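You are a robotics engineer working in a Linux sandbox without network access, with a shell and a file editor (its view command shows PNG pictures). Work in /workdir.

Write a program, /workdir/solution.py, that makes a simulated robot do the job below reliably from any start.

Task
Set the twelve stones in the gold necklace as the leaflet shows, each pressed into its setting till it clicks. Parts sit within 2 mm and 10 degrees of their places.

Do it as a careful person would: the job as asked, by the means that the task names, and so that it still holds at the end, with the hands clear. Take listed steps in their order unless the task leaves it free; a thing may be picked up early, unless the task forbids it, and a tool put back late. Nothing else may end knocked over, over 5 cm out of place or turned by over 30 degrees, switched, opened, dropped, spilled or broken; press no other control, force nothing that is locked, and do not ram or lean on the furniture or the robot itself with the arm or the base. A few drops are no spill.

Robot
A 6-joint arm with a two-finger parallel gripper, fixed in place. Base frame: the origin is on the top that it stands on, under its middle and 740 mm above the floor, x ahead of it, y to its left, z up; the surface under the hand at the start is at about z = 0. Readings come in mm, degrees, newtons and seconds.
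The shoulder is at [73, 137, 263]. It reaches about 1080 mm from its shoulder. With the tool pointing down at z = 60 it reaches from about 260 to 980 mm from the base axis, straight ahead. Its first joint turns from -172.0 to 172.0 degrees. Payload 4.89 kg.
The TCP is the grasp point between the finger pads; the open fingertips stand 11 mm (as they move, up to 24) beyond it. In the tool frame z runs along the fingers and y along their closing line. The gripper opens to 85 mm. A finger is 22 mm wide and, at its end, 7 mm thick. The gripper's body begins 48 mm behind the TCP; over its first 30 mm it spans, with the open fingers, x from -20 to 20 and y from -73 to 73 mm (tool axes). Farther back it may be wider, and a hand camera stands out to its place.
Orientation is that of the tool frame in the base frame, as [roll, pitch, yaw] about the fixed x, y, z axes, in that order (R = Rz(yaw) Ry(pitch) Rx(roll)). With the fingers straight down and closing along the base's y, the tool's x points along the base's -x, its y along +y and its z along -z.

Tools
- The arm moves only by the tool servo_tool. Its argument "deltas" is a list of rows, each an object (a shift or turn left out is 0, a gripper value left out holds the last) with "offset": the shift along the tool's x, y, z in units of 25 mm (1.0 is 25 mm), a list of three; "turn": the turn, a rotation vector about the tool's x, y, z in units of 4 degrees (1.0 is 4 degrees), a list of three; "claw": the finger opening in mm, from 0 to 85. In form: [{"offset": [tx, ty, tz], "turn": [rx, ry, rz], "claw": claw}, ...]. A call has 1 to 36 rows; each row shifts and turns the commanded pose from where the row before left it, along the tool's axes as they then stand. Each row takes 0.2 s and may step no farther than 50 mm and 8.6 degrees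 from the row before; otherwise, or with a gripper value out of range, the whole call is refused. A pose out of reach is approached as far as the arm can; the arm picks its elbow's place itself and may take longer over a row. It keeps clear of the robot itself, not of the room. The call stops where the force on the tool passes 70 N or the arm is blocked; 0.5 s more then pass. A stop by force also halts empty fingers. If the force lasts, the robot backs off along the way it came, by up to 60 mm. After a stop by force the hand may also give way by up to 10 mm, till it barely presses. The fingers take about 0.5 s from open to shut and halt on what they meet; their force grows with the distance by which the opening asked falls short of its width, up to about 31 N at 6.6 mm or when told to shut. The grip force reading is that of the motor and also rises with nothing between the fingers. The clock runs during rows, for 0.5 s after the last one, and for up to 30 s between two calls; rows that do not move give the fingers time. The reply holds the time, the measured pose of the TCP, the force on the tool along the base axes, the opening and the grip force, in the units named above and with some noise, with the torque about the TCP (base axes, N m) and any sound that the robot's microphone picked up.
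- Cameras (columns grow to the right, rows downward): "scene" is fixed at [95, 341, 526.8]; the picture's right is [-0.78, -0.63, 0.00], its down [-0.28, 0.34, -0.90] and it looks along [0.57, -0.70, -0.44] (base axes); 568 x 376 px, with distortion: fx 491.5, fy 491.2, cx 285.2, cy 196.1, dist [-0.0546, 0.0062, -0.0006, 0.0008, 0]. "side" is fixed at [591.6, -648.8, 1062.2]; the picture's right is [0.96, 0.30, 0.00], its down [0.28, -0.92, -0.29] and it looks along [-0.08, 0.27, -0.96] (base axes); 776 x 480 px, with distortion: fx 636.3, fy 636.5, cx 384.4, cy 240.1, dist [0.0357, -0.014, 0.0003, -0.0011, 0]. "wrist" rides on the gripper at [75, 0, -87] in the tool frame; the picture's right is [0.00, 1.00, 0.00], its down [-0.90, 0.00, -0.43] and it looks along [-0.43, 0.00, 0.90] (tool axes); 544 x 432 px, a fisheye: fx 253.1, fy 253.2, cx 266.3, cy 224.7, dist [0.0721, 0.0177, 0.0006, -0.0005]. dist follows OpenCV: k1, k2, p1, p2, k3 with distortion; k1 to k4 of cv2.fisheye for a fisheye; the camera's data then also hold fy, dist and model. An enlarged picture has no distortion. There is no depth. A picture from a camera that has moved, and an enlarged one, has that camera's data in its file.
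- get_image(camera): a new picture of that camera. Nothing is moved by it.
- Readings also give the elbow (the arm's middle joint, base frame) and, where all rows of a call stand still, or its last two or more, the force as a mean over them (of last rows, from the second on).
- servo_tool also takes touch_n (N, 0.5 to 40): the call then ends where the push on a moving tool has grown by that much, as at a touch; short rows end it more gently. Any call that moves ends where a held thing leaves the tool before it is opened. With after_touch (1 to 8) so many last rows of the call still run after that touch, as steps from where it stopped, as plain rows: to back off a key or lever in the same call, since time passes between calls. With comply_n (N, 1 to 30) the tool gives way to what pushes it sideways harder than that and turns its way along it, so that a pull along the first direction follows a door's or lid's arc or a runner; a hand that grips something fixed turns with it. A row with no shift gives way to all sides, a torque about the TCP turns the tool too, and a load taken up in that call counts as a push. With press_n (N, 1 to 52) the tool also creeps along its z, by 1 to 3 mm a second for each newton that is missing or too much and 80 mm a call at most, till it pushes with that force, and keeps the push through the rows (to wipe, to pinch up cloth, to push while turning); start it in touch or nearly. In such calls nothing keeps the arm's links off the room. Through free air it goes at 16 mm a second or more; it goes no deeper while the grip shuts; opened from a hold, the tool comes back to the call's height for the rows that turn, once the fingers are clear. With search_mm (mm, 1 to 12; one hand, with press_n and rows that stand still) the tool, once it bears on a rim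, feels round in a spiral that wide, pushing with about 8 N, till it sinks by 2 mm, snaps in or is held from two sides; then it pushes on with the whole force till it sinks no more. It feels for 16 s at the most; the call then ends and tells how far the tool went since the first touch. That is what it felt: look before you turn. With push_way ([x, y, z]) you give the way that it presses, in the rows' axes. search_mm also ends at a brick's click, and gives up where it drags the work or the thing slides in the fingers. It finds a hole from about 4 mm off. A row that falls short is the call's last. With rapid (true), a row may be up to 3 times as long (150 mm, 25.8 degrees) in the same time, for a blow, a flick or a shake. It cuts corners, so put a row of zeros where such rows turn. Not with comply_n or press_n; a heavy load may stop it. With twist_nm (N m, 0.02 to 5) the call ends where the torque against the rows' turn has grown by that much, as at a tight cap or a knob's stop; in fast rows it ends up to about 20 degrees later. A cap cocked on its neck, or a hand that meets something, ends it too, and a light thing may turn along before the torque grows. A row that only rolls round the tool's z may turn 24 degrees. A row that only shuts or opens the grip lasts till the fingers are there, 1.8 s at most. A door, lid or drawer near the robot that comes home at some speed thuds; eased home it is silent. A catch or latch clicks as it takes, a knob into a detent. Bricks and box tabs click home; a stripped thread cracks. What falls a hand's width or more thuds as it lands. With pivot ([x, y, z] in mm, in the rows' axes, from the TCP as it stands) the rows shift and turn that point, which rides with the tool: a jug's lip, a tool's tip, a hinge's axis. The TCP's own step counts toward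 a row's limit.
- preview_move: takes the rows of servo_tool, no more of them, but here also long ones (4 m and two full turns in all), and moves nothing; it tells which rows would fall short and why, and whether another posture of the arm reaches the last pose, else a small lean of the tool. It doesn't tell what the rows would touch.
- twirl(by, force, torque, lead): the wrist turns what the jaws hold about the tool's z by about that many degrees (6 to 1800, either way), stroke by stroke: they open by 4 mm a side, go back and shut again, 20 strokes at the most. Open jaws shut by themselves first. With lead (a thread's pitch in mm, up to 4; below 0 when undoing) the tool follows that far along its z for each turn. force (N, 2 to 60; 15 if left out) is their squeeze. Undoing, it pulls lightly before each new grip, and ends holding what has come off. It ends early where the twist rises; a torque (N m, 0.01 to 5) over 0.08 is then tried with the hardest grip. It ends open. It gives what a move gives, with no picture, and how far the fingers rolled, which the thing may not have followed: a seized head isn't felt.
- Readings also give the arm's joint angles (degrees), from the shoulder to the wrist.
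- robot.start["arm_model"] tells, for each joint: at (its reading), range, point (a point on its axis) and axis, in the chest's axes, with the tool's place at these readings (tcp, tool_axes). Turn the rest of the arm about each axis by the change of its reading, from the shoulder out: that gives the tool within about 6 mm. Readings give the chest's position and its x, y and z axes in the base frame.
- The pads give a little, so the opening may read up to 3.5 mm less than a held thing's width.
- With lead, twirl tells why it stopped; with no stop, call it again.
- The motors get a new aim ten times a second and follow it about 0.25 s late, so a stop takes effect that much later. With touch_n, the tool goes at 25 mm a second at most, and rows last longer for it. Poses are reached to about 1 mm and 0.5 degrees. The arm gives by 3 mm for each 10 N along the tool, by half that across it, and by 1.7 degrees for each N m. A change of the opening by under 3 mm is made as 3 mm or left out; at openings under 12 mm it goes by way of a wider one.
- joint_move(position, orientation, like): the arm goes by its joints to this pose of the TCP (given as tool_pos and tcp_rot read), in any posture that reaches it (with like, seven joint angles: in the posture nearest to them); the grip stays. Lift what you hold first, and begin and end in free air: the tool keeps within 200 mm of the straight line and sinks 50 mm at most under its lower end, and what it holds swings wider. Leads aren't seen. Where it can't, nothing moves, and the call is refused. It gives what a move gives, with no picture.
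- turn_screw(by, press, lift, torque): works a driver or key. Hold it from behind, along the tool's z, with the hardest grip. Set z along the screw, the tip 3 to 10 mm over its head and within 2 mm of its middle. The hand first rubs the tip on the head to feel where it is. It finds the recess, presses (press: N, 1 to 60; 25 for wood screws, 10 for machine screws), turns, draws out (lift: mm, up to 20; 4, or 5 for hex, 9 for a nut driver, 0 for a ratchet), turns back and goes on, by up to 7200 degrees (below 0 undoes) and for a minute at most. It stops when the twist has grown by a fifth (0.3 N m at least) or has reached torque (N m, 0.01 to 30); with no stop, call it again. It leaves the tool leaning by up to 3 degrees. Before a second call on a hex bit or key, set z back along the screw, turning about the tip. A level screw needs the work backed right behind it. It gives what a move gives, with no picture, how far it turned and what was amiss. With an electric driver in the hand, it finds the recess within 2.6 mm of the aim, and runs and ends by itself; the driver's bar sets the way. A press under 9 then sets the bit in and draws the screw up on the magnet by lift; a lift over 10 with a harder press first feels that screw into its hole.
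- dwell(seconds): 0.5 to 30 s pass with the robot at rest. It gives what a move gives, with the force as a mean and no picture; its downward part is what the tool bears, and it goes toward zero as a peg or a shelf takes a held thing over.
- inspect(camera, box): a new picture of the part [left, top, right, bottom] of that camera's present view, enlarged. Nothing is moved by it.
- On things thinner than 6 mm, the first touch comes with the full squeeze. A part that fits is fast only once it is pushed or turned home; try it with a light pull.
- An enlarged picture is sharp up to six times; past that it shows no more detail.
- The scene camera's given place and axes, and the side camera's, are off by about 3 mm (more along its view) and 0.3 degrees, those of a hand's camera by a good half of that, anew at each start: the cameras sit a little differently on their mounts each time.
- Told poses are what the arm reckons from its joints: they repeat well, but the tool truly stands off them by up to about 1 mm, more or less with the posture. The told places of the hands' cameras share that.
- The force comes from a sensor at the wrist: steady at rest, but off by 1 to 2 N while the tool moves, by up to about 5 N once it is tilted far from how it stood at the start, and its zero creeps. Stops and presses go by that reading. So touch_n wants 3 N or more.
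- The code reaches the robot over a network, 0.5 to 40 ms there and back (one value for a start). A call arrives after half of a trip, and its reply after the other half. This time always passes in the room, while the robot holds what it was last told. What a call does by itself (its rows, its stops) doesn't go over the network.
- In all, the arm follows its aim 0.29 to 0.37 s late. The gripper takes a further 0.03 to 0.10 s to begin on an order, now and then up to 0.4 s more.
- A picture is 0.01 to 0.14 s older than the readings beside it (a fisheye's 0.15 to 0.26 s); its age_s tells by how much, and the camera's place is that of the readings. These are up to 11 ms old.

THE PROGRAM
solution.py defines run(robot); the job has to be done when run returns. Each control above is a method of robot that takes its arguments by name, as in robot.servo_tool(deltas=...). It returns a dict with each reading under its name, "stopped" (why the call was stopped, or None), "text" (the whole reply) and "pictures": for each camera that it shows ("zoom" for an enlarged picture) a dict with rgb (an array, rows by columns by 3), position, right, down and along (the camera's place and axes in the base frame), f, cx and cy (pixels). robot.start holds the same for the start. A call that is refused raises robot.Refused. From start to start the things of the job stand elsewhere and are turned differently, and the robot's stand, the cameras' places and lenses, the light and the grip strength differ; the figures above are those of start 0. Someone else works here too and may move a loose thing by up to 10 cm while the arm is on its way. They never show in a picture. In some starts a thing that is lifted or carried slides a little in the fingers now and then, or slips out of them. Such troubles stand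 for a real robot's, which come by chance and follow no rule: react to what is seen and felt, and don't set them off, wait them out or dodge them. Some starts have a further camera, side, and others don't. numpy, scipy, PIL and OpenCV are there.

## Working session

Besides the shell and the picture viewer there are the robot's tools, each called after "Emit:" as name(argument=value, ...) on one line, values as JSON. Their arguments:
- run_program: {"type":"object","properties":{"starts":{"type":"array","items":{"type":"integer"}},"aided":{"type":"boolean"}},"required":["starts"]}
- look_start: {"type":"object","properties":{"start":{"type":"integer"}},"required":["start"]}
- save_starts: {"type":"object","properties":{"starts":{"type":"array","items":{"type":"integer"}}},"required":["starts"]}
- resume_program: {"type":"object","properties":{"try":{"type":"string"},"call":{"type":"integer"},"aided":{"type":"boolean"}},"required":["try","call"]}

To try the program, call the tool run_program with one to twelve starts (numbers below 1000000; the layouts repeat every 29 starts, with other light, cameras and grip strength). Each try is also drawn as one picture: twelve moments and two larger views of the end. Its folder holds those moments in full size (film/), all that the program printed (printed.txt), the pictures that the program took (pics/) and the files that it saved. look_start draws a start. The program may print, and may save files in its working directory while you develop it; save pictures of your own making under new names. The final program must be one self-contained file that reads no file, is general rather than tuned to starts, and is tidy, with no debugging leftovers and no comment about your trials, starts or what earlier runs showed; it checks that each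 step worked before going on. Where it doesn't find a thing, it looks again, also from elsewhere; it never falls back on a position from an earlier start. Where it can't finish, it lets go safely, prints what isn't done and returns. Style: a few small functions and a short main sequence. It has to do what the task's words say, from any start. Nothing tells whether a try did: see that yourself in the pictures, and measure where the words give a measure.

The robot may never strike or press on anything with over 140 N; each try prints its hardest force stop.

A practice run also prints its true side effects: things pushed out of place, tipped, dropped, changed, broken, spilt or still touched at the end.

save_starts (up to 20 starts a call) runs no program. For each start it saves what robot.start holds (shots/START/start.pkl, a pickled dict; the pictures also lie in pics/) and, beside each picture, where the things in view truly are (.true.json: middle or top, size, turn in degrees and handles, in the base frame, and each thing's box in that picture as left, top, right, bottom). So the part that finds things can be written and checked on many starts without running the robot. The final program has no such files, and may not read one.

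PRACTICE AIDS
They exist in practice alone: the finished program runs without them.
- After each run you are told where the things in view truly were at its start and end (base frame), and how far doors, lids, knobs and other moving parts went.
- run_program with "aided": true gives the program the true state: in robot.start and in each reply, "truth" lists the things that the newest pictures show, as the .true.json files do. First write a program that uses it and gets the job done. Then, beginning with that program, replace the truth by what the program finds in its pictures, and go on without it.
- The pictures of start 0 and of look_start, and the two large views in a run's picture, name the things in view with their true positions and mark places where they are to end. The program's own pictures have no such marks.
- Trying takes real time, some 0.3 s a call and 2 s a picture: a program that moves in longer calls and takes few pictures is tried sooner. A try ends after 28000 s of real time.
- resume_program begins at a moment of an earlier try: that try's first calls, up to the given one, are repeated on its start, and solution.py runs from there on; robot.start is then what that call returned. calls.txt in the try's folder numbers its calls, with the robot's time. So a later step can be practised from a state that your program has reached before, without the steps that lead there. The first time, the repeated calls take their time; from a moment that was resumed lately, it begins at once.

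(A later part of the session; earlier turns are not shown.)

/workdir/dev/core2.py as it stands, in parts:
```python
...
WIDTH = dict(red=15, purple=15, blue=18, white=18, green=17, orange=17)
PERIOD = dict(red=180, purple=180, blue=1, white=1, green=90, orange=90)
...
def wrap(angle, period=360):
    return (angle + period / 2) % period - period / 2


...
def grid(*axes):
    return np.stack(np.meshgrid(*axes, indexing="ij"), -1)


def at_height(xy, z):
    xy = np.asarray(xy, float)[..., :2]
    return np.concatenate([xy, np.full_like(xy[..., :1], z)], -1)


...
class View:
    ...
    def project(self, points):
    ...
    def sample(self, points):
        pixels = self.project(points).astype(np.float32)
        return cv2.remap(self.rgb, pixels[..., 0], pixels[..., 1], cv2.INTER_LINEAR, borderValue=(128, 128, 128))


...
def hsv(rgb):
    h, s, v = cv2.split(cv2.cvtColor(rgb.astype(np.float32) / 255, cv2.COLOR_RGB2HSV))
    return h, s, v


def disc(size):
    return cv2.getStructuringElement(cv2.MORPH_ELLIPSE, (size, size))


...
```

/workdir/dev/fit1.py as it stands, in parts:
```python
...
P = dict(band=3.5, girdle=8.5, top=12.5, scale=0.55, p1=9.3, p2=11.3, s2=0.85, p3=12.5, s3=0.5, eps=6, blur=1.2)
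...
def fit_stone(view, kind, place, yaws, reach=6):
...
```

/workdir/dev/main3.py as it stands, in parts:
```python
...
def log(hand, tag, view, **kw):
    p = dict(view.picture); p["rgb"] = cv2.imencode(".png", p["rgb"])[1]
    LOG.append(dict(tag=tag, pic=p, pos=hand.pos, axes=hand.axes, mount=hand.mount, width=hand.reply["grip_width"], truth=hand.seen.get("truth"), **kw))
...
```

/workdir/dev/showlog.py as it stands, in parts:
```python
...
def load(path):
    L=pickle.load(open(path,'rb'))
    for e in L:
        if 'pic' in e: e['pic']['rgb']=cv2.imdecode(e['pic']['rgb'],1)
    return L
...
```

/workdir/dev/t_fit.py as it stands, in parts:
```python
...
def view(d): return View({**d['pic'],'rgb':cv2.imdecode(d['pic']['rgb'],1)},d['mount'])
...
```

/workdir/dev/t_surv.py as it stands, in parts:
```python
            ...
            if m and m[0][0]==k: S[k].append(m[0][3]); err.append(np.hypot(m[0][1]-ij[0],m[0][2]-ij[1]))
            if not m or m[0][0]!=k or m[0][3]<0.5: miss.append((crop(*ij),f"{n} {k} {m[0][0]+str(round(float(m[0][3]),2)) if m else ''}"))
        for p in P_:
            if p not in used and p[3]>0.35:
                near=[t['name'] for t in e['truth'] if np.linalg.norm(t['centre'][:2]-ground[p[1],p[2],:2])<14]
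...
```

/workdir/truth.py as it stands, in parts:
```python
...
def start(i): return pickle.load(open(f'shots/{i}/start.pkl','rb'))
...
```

View /workdir/tmp/m.png

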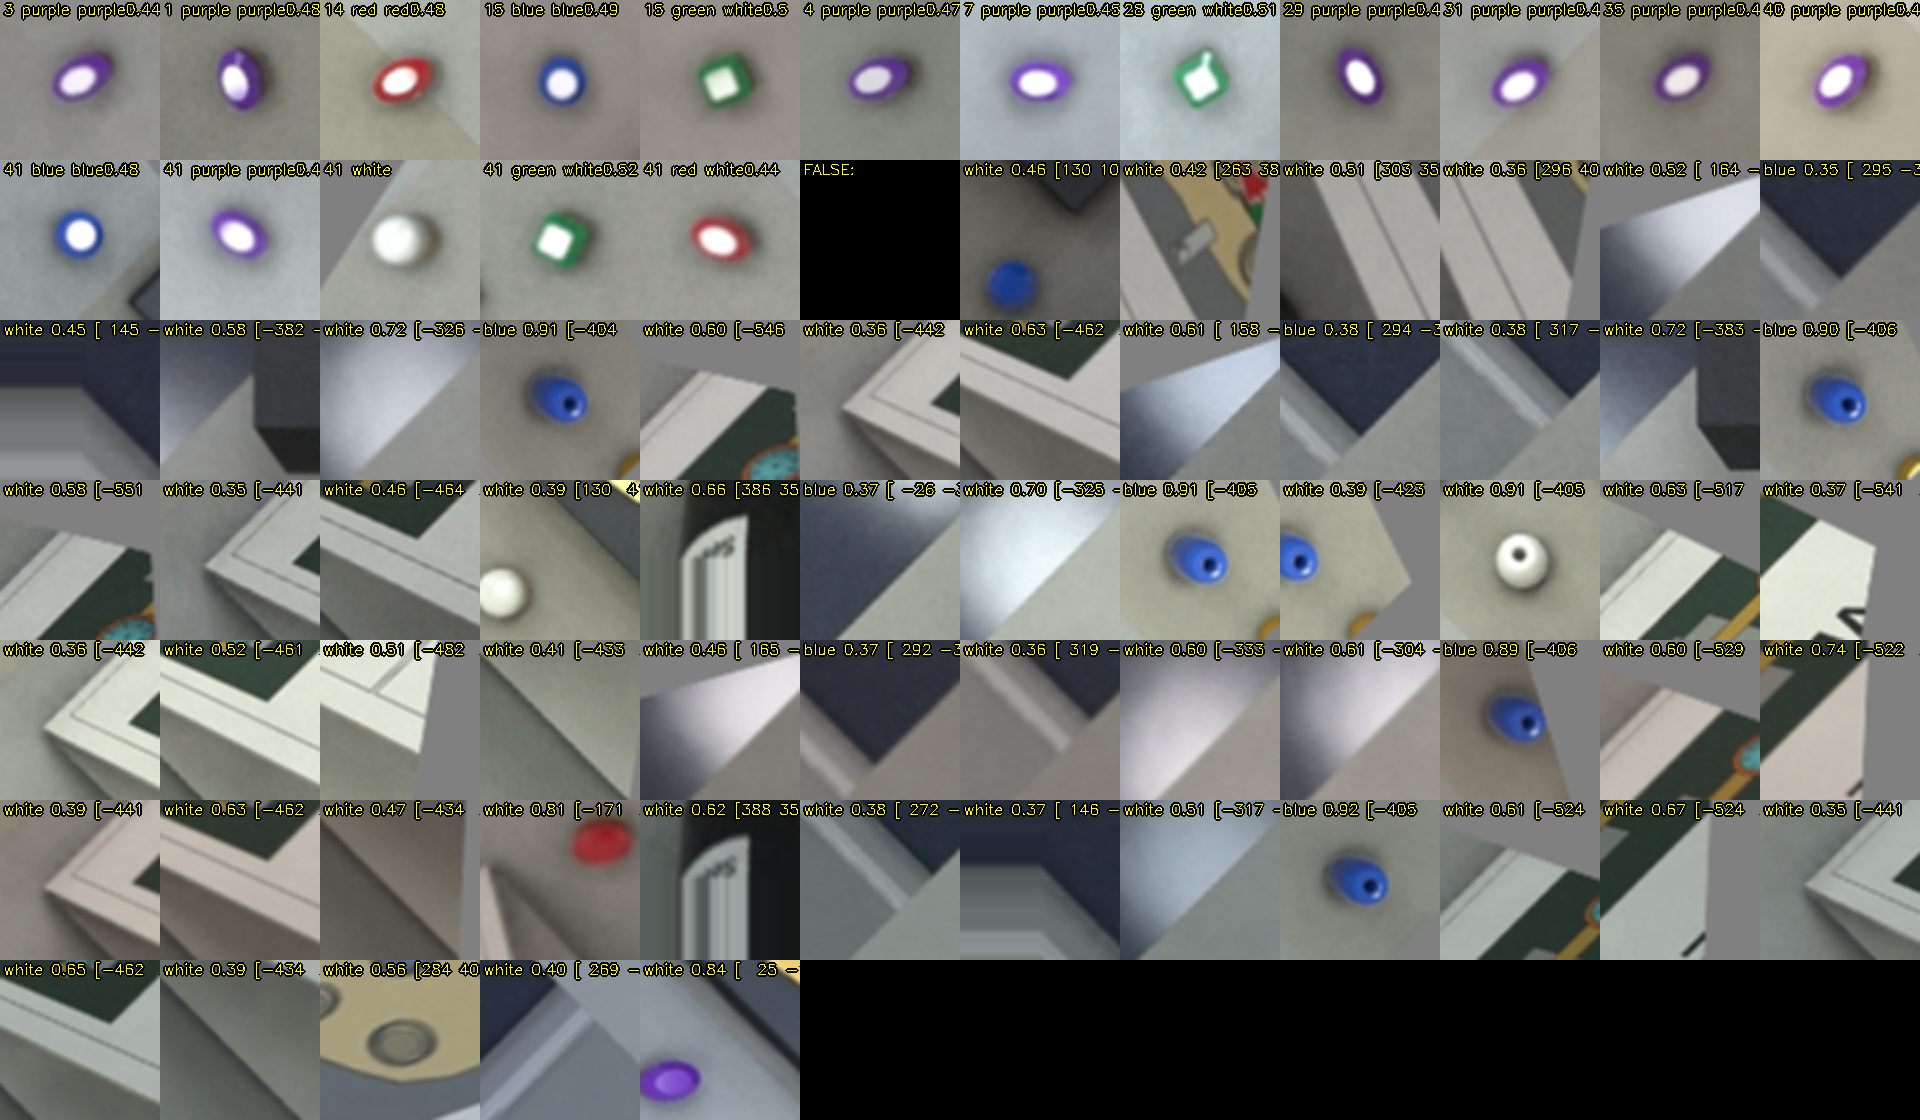

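```bash
cd /workdir; cat > dev/surv1.py <<'EOF'
from fit1 import *
import fit1
HUES = dict(red=(355, 15), orange=(23, 11), green=(145, 25), blue=(222, 17), purple=(272, 20))
KINDS = [*HUES, "white"]
def edge_field(image, eps=6, blur=1.0):
    image = cv2.GaussianBlur(np.float32(image), (0, 0), blur)
    gx, gy = (np.atleast_3d(g) for g in np.gradient(image, axis=(0, 1)))
    field = np.dstack([(gx**2 - gy**2).sum(-1), (2 * gx * gy).sum(-1)])
    return field / (np.linalg.norm(field, axis=-1, keepdims=True) + eps)
def colour_of(pixels):
    h, s, v = hsv(pixels[None])
    shares = {kind: np.mean((np.abs(wrap(h - hue)) < span) & (s > 0.3)) for kind, (hue, span) in HUES.items()}
    shares["white"] = 0.25 * np.mean(s < 0.2)
    return max(shares, key=shares.get), max(shares.values())
def roundness(rgb, eps=30):
    r = np.linalg.norm(grid(*[np.arange(-15, 16)] * 2), axis=-1)
    ring = edge_field(r * 50) * ((r > 6.5) & (r < 12.5))[..., None]
    edges = edge_field(rgb, eps)
    return sum(cv2.filter2D(edges[..., k], -1, np.float32(ring[..., k])) for k in (0, 1)) / np.linalg.norm(ring, axis=-1).sum()
def likeness(rgb): return rgb, roundness(rgb)
def peaks(x, level):
    rgb, best = x; out = []
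    for i, j in np.argwhere((best > level) & (best == cv2.dilate(best, disc(25)))):
        k, share = colour_of(cv2.getRectSubPix(rgb, (17, 17), (float(j), float(i)))[disc(17) > 0])
        out.append((k if share > 0.15 else "other", i, j, best[i, j]))
    return out
EOF
sed -i 's/m\[0\]\[3\]<0.5/m[0][3]<0.6/; s/p\[3\]>0.35/p[3]>0.4/' dev/t_surv.py; time python3 dev/t_surv.py
```

```text
red 27 [0.61 0.62 0.71]
orange 29 [0.67 0.7  0.76]
green 59 [0.57 0.64 0.72]
blue 61 [0.51 0.79 0.84]
purple 60 [0.56 0.58 0.68]
white 122 [0.64 0.68 0.74]
err [1.4 3.2 4.5] miss 7 fp 64
real	0m15.009s
user	0m14.393s
sys	0m0.361s
```

View /workdir/tmp/m.png

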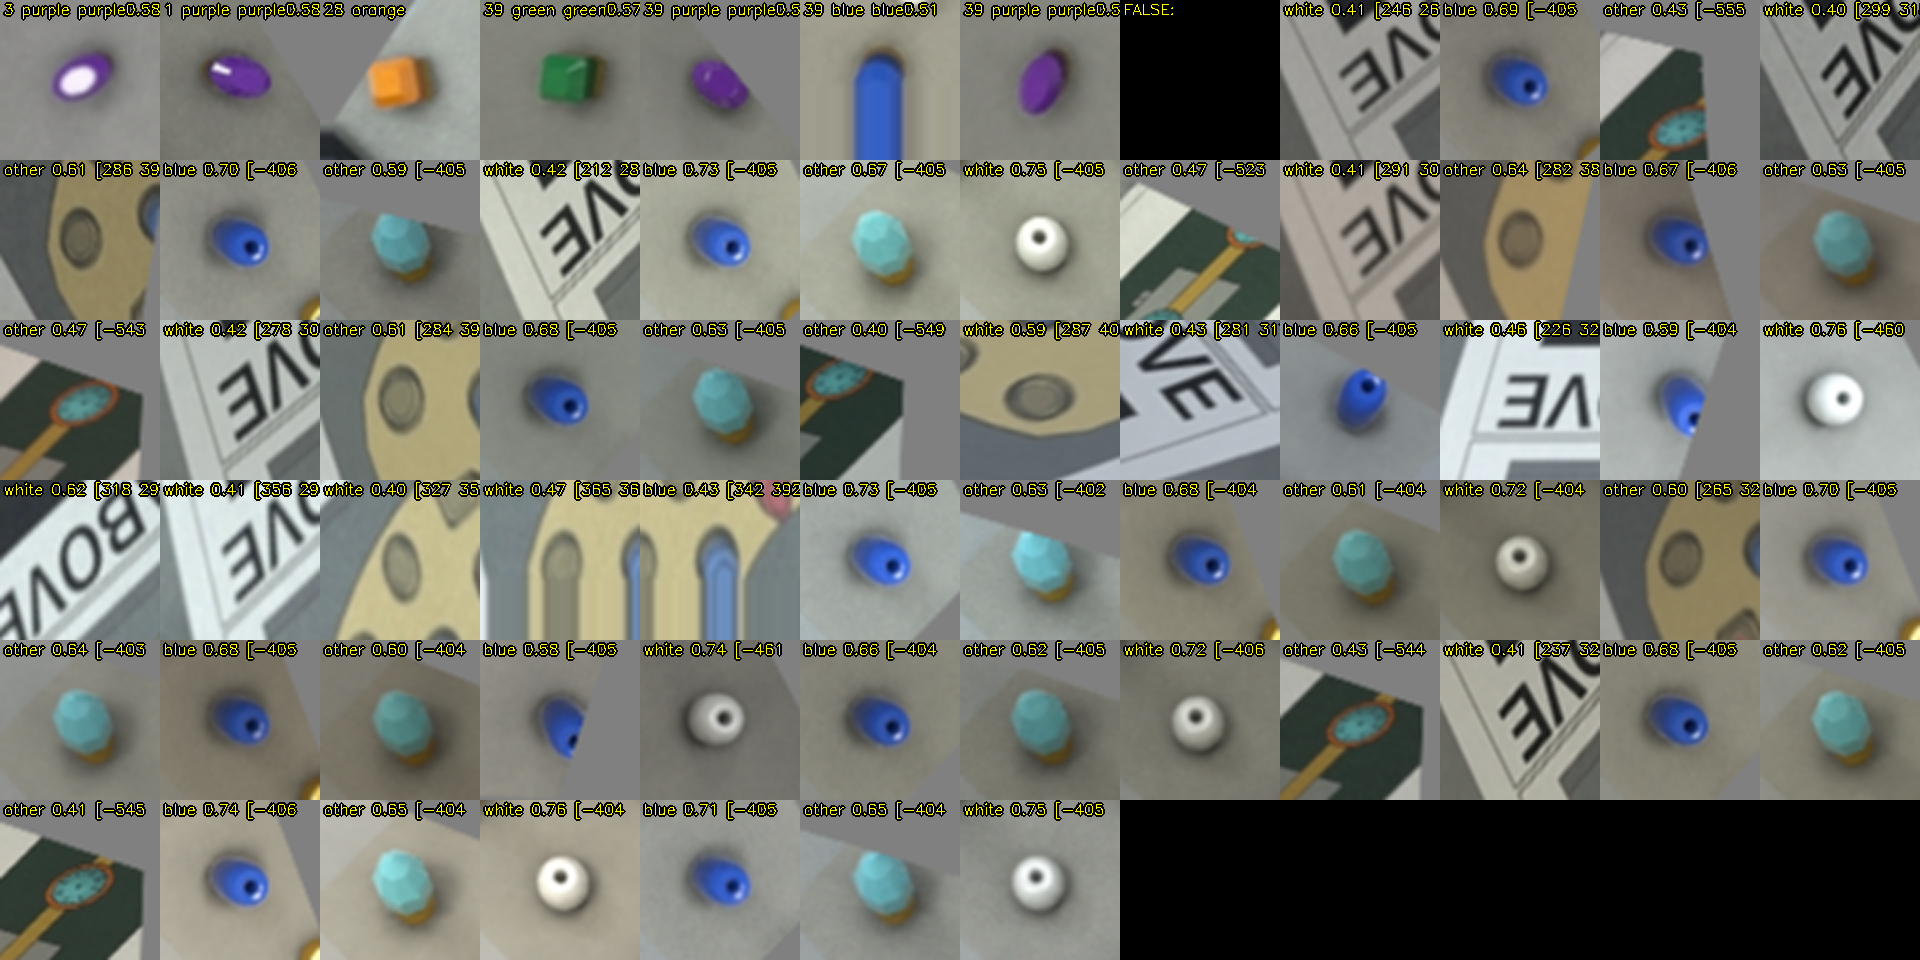

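```bash
cd /workdir; cat > dev/t_surv2.py <<'EOF'
import sys,glob,re,pickle; sys.path[:0]=['/workdir','/workdir/dev']
from surv1 import *; from showlog import load; from montage import montage; import fit1
P.update(scale=0.57,p1=8.5,s2=0.83)
def kind_of(t): return next((k for k in WIDTH if k in t["name"]), None)
def band(b):
    h,s,v=hsv(b[4][b[3]==20][None]) if (b[3]==20).any() else (np.zeros(1),)*3
    return np.mean((h>22)&(h<65)&(s>0.3))
R={}; seen=set()
for f in [f for f in sorted(glob.glob('runs/0*/log.pkl')) if f>'runs/008']:
    L=load(f); fr=[e for e in L if e['tag']=='frames']; n=re.search(r'start(\d+)',f)[1]
    if not fr or n in seen: continue
    seen.add(n); known={}
    for e in L:
        for t in e.get('truth') or []:
            if 'bead' in t['name']: known[tuple(t['centre'])]=t
    for e in [e for e in L if e['tag']=='survey'][:5]:
        v=View(e['pic'],e['mount'])
        for t in [t for t in e['truth'] if 'bead' not in t['name']]+list(known.values()):
            k=kind_of(t); c=at_height(t['centre'],0); px=v.project(c)
            if not k or not ((px>25)&(px<(520,470))).all(): continue
            g=c+at_height(grid(*[np.arange(-25,26.)]*2),8); rgb=v.sample(g); sc=roundness(rgb); i,j=np.unravel_index(sc[19:32,19:32].argmax(),(13,13)); i+=19;j+=19
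            if sc[i,j]<0.5: continue
            val=rgb[i-6:i+7,j-6:j+7].max(-1)[disc(13)>0]
            b=fit_stone(v,k,at_height(g[i,j],0),np.arange(0,PERIOD[k],5.0),4)
            R.setdefault(t['name'],[]).append((val.min()/np.median(val),b[0],band(b),np.linalg.norm(b[1]-c),abs(wrap(b[2]-t['yaw']+90,PERIOD[k]))))
np.set_printoptions(suppress=True,precision=2,linewidth=200)
for k,r in R.items():
    r=np.array(r); print(f"{k:22s}",len(r),*[f"{nm} {np.percentile(r[:,i],[0,5,50,100])}" for i,nm in enumerate(('hole','fit','band','err','yaw'))])
from t_fit import D,view
for tag in('close','parked','set','held'):
    r=[]
    for d in D:
        if d['tag']==tag:
            b=fit_stone(view(d),d['kind'],d['place'],[d['yaw']],4); r.append((b[0],band(b),colour_of(b[4][b[3]>20])[0]==d['kind'],colour_of(b[4][b[3]>20])[1]))
    print(tag,*[np.percentile(np.array(r)[:,i],[0,5,50]) for i in range(4)])
EOF
time python3 dev/t_surv2.py
```

```text
round blue stone       61 hole [0.54 0.57 0.84 0.92] fit [0.68 0.68 0.75 0.9 ] band [0.   0.   0.   0.54] err [0.   0.2  1.   2.79] yaw [0. 0. 0. 0.]
white pearl button     127 hole [0.7  0.79 0.89 1.  ] fit [0.61 0.72 0.81 0.95] band [0.   0.   0.   0.85] err [0.2  0.28 1.2  3.4 ] yaw [0. 0. 0. 0.]
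square green stone     59 hole [0.42 0.56 0.8  0.9 ] fit [0.53 0.6  0.69 0.86] band [0.   0.   0.   0.82] err [0.2  0.28 1.   2.86] yaw [0. 0. 1. 3.]
oval purple stone      57 hole [0.35 0.45 0.66 0.82] fit [0.54 0.59 0.72 0.85] band [0.   0.   0.   0.39] err [0.2  0.2  1.28 3.49] yaw [0. 0. 1. 6.]
blue barrel bead       33 hole [0.27 0.28 0.31 0.7 ] fit [0.43 0.55 0.64 0.73] band [0. 0. 0. 0.] err [0.4  0.73 3.11 6.45] yaw [0. 0. 0. 0.]
white pearl bead       65 hole [0.19 0.2  0.25 0.32] fit [0.81 0.83 0.87 0.92] band [0. 0. 0. 0.] err [0.2  0.64 1.81 5.49] yaw [0. 0. 0. 0.]
oval red stone         26 hole [0.45 0.48 0.7  0.81] fit [0.63 0.68 0.76 0.85] band [0.   0.   0.16 0.93] err [0.4  0.49 1.21 3.23] yaw [0. 0. 1. 6.]
square orange stone    27 hole [0.59 0.66 0.83 0.93] fit [0.64 0.69 0.76 0.86] band [0.   0.14 0.94 1.  ] err [0.28 0.63 1.4  2.67] yaw [0. 0. 1. 4.]
close [0.67 0.73 0.83] [0.31 0.53 0.77] [1. 1. 1.] [0.25 0.25 0.91]
parked [0.77 0.8  0.88] [0.55 0.56 0.73] [1. 1. 1.] [0.25 0.25 0.97]
set [0.69 0.74 0.87] [0.75 0.84 0.99] [1. 1. 1.] [0.22 0.23 0.81]
held [0.6  0.63 0.7 ] [0.77 0.83 0.92] [1. 1. 1.] [0.24 0.24 0.61]
real	0m36.757s
user	0m35.724s
sys	0m1.172s
```

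```bash
cd /workdir && ls . dev runs && cat dev/core2.py
```

```text
.:
dev
montage.py
pics
runs
shots
solution.py
start0
tmp
truth.py

dev:
a1.py
a2.py
a3.py
a4.py
core1.py
core2.py
e1.py
e2.py
e3.py
e4.py
fit1.py
lib0.py
main1.py
main2.py
main3.py
mkset.py
moved.py
pr.sh
showlog.py
slates.py
surv1.py
t_bundle.py
t_fit.py
t_floor.py
t_model.py
t_surv.py
t_surv2.py

runs:
003_start3
004_start3
005_start3
006_start3
007_start22
008_start3
009_start1
010_start14
010_start15
010_start28
010_start4
010_start5
010_start7
011_start28
011_start29
011_start31
011_start35
011_start37
011_start38
011_start39
011_start40
011_start41
011_start42
011_start5
011_start7
"""Set the twelve stones in the bib necklace, in the leaflet's order (mm, degrees, newtons)."""
from collections import namedtuple

import cv2
import numpy as np
from scipy.optimize import least_squares
from scipy.spatial.transform import Rotation

PLAN = [("red", 0, -33.9), ("blue", -37.7, -24.4), ("blue", 37.7, -24.4),
        ("green", -66.7, 1.6), ("green", 66.7, 1.6), ("white", -80.0, 38.2), ("white", 80.0, 38.2),
        ("orange", 0, -73.9), ("purple", -40.2, -67.0), ("purple", 40.2, -67.0), ("white", -75.9, -47.1), ("white", 75.9, -47.1)]
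SETTINGS = np.array([place for _, *place in PLAN])
SLATE_HALF, SLATE_Z, FLOOR_Z = np.array([115, 107.5]), 15.5, 17.2
PARKING = (0, 35)
PANELS = [(-191, -79, 16, 107), (-61, 61, 23, 123), (79, 191, 14, 117), (-191, -79, 148, 239), (-55, 56, 148, 239), (80, 191, 148, 239)]
TIP, GRIP_Z, CARRY_Z, HIGH_Z = 24.3, 28.5, 68, 300
WIDTH = dict(red=15, purple=15, blue=18, white=18, green=17, orange=17)
PERIOD = dict(red=180, purple=180, blue=1, white=1, green=90, orange=90)

Pose = namedtuple("Pose", "pos yaw lean")


class Trouble(Exception):
    pass


def wrap(angle, period=360):
    return (angle + period / 2) % period - period / 2


def spin(yaw):
    c, s = np.cos(np.radians(yaw)), np.sin(np.radians(yaw))
    return np.array([[c, -s, 0], [s, c, 0], [0, 0, 1]])


def tool_axes(yaw, lean):
    c, s = np.cos(np.radians(lean)), np.sin(np.radians(lean))
    return spin(yaw) @ np.array([[c, 0, -s], [0, -1, 0], [-s, 0, -c]])


def grid(*axes):
    return np.stack(np.meshgrid(*axes, indexing="ij"), -1)


def at_height(xy, z):
    xy = np.asarray(xy, float)[..., :2]
    return np.concatenate([xy, np.full_like(xy[..., :1], z)], -1)


class Frame:
    def __init__(self, x, y, yaw):
        self.origin, self.yaw, self.axes = np.array([x, y, 0.0]), yaw, spin(yaw)

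    def to_base(self, points):
        return np.asarray(points, float) @ self.axes.T + self.origin

    def from_base(self, points):
        return (points - self.origin) @ self.axes


class View:
    def __init__(self, picture, mount=np.zeros(6)):
        self.picture, self.rgb = picture, picture["rgb"]
        told = np.array([picture["right"], picture["down"], picture["along"]], float).T
        self.eye = picture["position"] + told @ mount[:3]
        self.axes = told @ Rotation.from_rotvec(mount[3:], degrees=True).as_matrix()
        self.f, self.centre = picture["f"], np.array([picture["cx"], picture["cy"]])

    def project(self, points):
        local = (points - self.eye) @ self.axes
        flat = local[..., :2] / np.maximum(local[..., 2:], 1e-3)
        if "dist" in self.picture:
            r = np.linalg.norm(flat, axis=-1, keepdims=True) + 1e-9
            t = np.arctan(r) if self.picture["model"] == "fisheye" else r
            k1, k2 = self.picture["dist"][:2]
            flat = flat / r * np.where(t < 1.5, t * (1 + k1 * t**2 + k2 * t**4), 10)
        return self.centre + self.f * flat

    def on_plane(self, pixel, z):
        ray = self.axes @ np.append((pixel - self.centre) / self.f, 1)
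        return self.eye + ray * (z - self.eye[2]) / ray[2]

    def sample(self, points):
        pixels = self.project(points).astype(np.float32)
        return cv2.remap(self.rgb, pixels[..., 0], pixels[..., 1], cv2.INTER_LINEAR, borderValue=(128, 128, 128))


def home_yaw(pos):
    x, y = pos[0] - 60, pos[1]
    return 180 + np.degrees(np.arctan2(y, x) - np.arcsin(133 / max(np.hypot(x, y), 200)))


def reachable(pose):
    x, _, z = tool_axes(pose.yaw, pose.lean).T
    wrist = pose.pos - 242.4 * z
    out = -spin(home_yaw(wrist))[:, 0]
    link = np.cross(z, np.cross([0, 0, 1], out))
    link /= np.linalg.norm(link)
    span = wrist - 99.7 * link - (60, 0, 263)
    return 170 < np.hypot(span @ out, span[2]) < 808 and x @ link < 0.93


class Hand:
    def __init__(self, robot):
        self.robot, self.mount = robot, np.zeros(6)
        self.read(robot.start)
        self.aim_pos, self.aim_axes = self.pos, self.axes
        self.pose = Pose(self.pos, robot.start["tcp_rot"][2], 0)
        self.lens, self.lens_pos, self.lens_axes = View(robot.start["pictures"]["wrist"]), self.pos, self.axes

    def read(self, reply):
        self.reply = reply
        self.pos = np.array(reply["tool_pos"], float)
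        self.axes = Rotation.from_euler("xyz", reply["tcp_rot"], degrees=True).as_matrix()

    def send(self, rows, **limits):
        self.read(self.robot.servo_tool(deltas=rows, **limits))
        if "row's line" in (self.reply["stopped"] or ""):
            self.aim_pos = at_height(self.aim_pos, self.pos[2])
        elif self.reply["stopped"] or "press_n" in limits:
            self.aim_pos, self.aim_axes = self.pos, self.axes
        self.pose = self.pose._replace(pos=self.aim_pos)
        return not self.reply["stopped"]

    def move(self, pos, yaw=None, lean=None, claw=None, step=40.0, **limits):
        start, pos = self.pose, np.array(pos, float)
        yaw, lean = start.yaw if yaw is None else yaw, start.lean if lean is None else lean
        yaws = [home_yaw(p) + wrap(y - home_yaw(p)) for p, y in ((start.pos, start.yaw), (pos, yaw))]
        count = int(max(np.linalg.norm(pos - start.pos) / step, np.hypot(yaws[1] - yaws[0], lean - start.lean) / 7.5)) + 1
        rows = []
        for *place, y, l in np.linspace([*start.pos, yaws[0], start.lean], [*pos, yaws[1], lean], count + 1)[1:]:
            axes = tool_axes(y, l)
            turn = Rotation.from_matrix(self.aim_axes.T @ axes).as_rotvec(degrees=True)
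            rows.append({"offset": ((place - self.aim_pos) @ self.aim_axes / 25).tolist(), "turn": (turn / 4).tolist()})
            self.aim_pos, self.aim_axes = np.array(place), axes
            if claw is not None:
                rows[-1]["claw"] = claw
            self.pose = Pose(self.aim_pos, y, l)
            if len(rows) == 35 and not self.send(rows, **limits):
                return False
            rows = rows[len(rows) // 35 * 35:]
        return self.send(rows + [{"offset": [0, 0, 0]}], **limits)

    def grip(self, claw):
        self.send([{"claw": claw}, {"claw": claw}])
        return self.reply["grip_width"]

    def look(self, point, half):
        middle = self.lens.project(self.lens_pos + self.lens_axes @ ((point - self.pos) @ self.axes))
        middle = np.clip(middle, half, np.array(self.lens.rgb.shape[1::-1]) - half)
        box = [int(v) for v in (*(middle - half), *(middle + half))]
        self.seen = self.robot.inspect(camera="wrist", box=box)
        return View(self.seen["pictures"]["zoom"], self.mount)


def hsv(rgb):
    h, s, v = cv2.split(cv2.cvtColor(rgb.astype(np.float32) / 255, cv2.COLOR_RGB2HSV))
    return h, s, v


def disc(size):
    return cv2.getStructuringElement(cv2.MORPH_ELLIPSE, (size, size))


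def spot_slate(view):
    ground = at_height(grid(*[np.arange(-1100, 1100, 5.0)] * 2), FLOOR_Z)
    h, s, v = hsv(view.sample(ground))
    gold = (h > 26) & (h < 70) & (s > 0.33)
    dark = (v < 0.7 * np.median(view.rgb) / 255) & ~gold
    patch, best = at_height(grid(*[np.arange(-160, 161, 5.0)] * 2), 0), (0, None)
    for yaw in range(0, 360, 6):
        local = (patch @ spin(yaw))[..., :2]
        gap = np.linalg.norm(local[:, :, None] - SETTINGS, axis=-1).min(-1)
        bib, rest = (m / m.sum() for m in (gap < 18, (gap > 30) & (np.abs(local) < SLATE_HALF - 3).all(-1)))
        score = cv2.filter2D(np.float32(gold), -1, bib - rest) + 0.3 * cv2.filter2D(np.float32(dark), -1, rest)
        if score.max() > best[0]:
            best = score.max(), Frame(*ground.reshape(-1, 3)[score.argmax(), :2], yaw)
    return best


def find_floors(view, slate):
    ground = slate.to_base(at_height(grid(*[np.arange(-110, 110, 0.25)] * 2), FLOOR_Z))
    top = cv2.GaussianBlur(view.sample(ground), (0, 0), 1)
    h, s, _ = hsv(top)
    light = top.mean(-1)
    floor = (light < 0.72 * cv2.morphologyEx(light, cv2.MORPH_CLOSE, np.ones((77, 77)))) & (h > 20) & (h < 75) & (s > 0.3)
    count, labels, stats, _ = cv2.connectedComponentsWithStats(cv2.morphologyEx(np.uint8(floor), cv2.MORPH_OPEN, disc(25)))
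    found = {}
    for label in range(1, count):
        if 135 < stats[label, cv2.CC_STAT_AREA] / 16 < 195:
            middle = ground[labels == label].mean(0)
            gaps = np.linalg.norm(slate.from_base(middle)[:2] - SETTINGS, axis=1)
            if gaps.min() < 15:
                found[gaps.argmin()] = middle
    return found


def survey_pose(point):
    yaw = home_yaw(point)
    for lean in range(0, 41, 5):
        axes = tool_axes(yaw, lean)
        ray, eye = axes @ (-0.17, 0, 0.985), axes @ (75, 0, -87)
        pose = Pose(point - ray * (point[2] - HIGH_Z - eye[2]) / ray[2] - eye, yaw, lean)
        if reachable(pose):
            break
    return pose


def look_down(hand, point):
    if hand.pos[2] < HIGH_Z - 5:
        hand.move(at_height(hand.pose.pos, HIGH_Z), claw=85)
    hand.move(*survey_pose(point))
    return hand.look(point, 135)


def measure_slate(hand, slate):
    sightings = []
    for z, turn in ((230, 0), (170, -55), (190, 55)):
        middle = slate.to_base((0, -15, FLOOR_Z))
        yaw = slate.yaw - 90 + turn
        hand.move(at_height(middle - 28 * spin(yaw)[:, 0], z), yaw, 0)
        view = hand.look(middle, 105)
        floors = find_floors(view, slate)
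        sightings += [(view.picture, SETTINGS[k], view.project(p)) for k, p in floors.items()]
        if len(floors) < 8:
            return None

    def misfit(x):
        errors = [View(picture, x[3:]).project(Frame(*x[:3]).to_base((*place, FLOOR_Z))) - pixel for picture, place, pixel in sightings]
        return np.concatenate([*errors, x[3:6] / 3, x[6:] / 0.4])

    fit = least_squares(misfit, [*slate.origin[:2], slate.yaw, 0, 0, 0, 0, 0, 0], loss="soft_l1")
    hand.mount = fit.x[3:]
    print("cal", len(sightings), fit.x.round(2), fit.fun.std().round(2))
    return Frame(*fit.x[:3])


def find_leaflet(hand, slate):
    hand.move(slate.to_base((0, 20, 340)), slate.yaw - 90, 25)
    view = View(hand.robot.get_image(camera="wrist")["pictures"]["wrist"], hand.mount)
    rims = []
    for grow in (-6, 5):
        ring = [np.linspace(a, b, 4, endpoint=False) for l, r, lo, hi in PANELS[:3]
                for corners in [np.array([(l - grow, lo - grow), (r + grow, lo - grow), (r + grow, hi + grow), (l - grow, hi + grow)])]
                for a, b in zip(corners, np.roll(corners, 1, 0))]
        rims.append(np.concatenate(ring) @ np.array([(1, 0, 0), (0, 0.5, 0.866)]))
    best = np.array([0, 170, 0])
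    for spread, steps in (((150, 66, 24), (51, 23, 21)), ((6, 6, 2.4), (9, 9, 9))):
        trials = best + grid(*[np.linspace(-s, s, n) for s, n in zip(spread, steps)]).reshape(-1, 3)
        points = slate.to_base([Frame(*trial).to_base(np.concatenate(rims)) for trial in trials])
        inner, outer = np.split(view.sample(points).mean(-1), 2, axis=1)
        contrast = np.minimum(outer - inner, 70).mean(1)
        best = trials[contrast.argmax()]
    print("leaflet", best, contrast.max())
    return Frame(*slate.to_base((*best[:2], 0))[:2], slate.yaw + best[2])


def hand_balls(opening):
    side = [(x, opening / 2 + 3.5, 20.5, 4.5) for x in (-8, 0, 8)] + [
        (0, opening / 2 + 3, 5, 12), (0, opening / 2 + 13, -20, 17), (0, 42, -45, 19), (0, 50, -68, 22)]
    middle = [(0, 0, -68, 35), (0, 0, -110, 42), (0, 0, -170, 44), (0, 0, -240, 62), (81, 0, -96, 23), (-43, 0, -95, 28)]
    return np.array(side + [(x, -y, z, r) for x, y, z, r in side] + middle)


def clearance(pose, opening, slate, leaflet, others):
    balls = hand_balls(opening)
    centres, radii = pose.pos + balls[:, :3] @ tool_axes(pose.yaw, pose.lean).T, balls[:, 3]
    a, b, z = leaflet.from_base(centres).T
    board = np.linalg.norm(np.maximum([np.abs(a) - 210, 0.5 * z - 0.866 * b, z - 265], 0), axis=0) - 6
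    gaps = [board, np.linalg.norm(np.maximum(np.abs(slate.from_base(centres)) - (*SLATE_HALF, SLATE_Z), 0), axis=1)]
    for other in others:
        gaps.append(np.hypot(np.maximum(np.linalg.norm(centres[:, :2] - other[:2], axis=1) - 11.5, 0), np.maximum(z - other[2] - 14, 0)))
    return (np.min(gaps, axis=0) - radii).min()


def grasp_pose(place, yaw, lean):
    s, c = np.sin(np.radians(abs(lean))), np.cos(np.radians(lean))
    if not lean:
        return Pose(place + (0, 0, GRIP_Z), yaw, 0)
    corner = place + spin(yaw) @ (np.sign(lean) * 11 * max(c - 2 * s, 0.2), 0, 1.5)
    return Pose(corner - tool_axes(yaw, lean) @ (np.sign(lean) * 11, 0, TIP), yaw, lean)


def front_of(pose, slate):
    u, v, z = slate.from_base(pose.pos)
    return pose._replace(pos=slate.to_base((u, min(v, 60), z)))


def plan_grasp(kind, place, stone_yaw, slate, leaflet, others):
    options = []
    for turn in np.arange(-180, 180, 5):
        for lean in range(0, 46, 5):
            skew = wrap(turn, PERIOD[kind])
            yaw = stone_yaw + turn
            if abs(skew) <= 25 or abs(skew) >= 85:
                cost = abs(wrap(yaw - slate.yaw + 90)) / 10 + (30 if lean or skew else 0) + lean + min(abs(skew), 30) / 2
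                options.append((cost, yaw, lean, skew))
    best = (np.inf, None, None, None)
    for cost, yaw, lean, skew in sorted(options):
        if cost > best[0]:
            break
        grasp = grasp_pose(place, yaw, lean)
        hover = grasp._replace(pos=at_height(grasp.pos, CARRY_Z))
        front = front_of(hover, slate)
        opening = WIDTH[kind] + 10 + (8 if skew else 0)
        if all(map(reachable, (grasp, hover, front))):
            way = [grasp, *(hover._replace(pos=p) for p in np.linspace(hover.pos, front.pos, 4))]
            room = min(clearance(pose, opening, slate, leaflet, others) for pose in way)
            cost += 10 * max(4 - room, 0) + 100 * max(-room, 0)
            if cost < best[0]:
                best = cost, grasp, opening, bool(lean or skew)
    return best


def travel(hand, slate, goal, claw=None):
    here, gate = front_of(hand.pose, slate), front_of(goal, slate)
    for pose in (here, gate, goal):
        if np.linalg.norm(pose.pos - hand.pose.pos) > 0.01 or pose is gate:
            if not hand.move(*pose, claw=claw):
                raise Trouble("the arm was stopped on its way")
```

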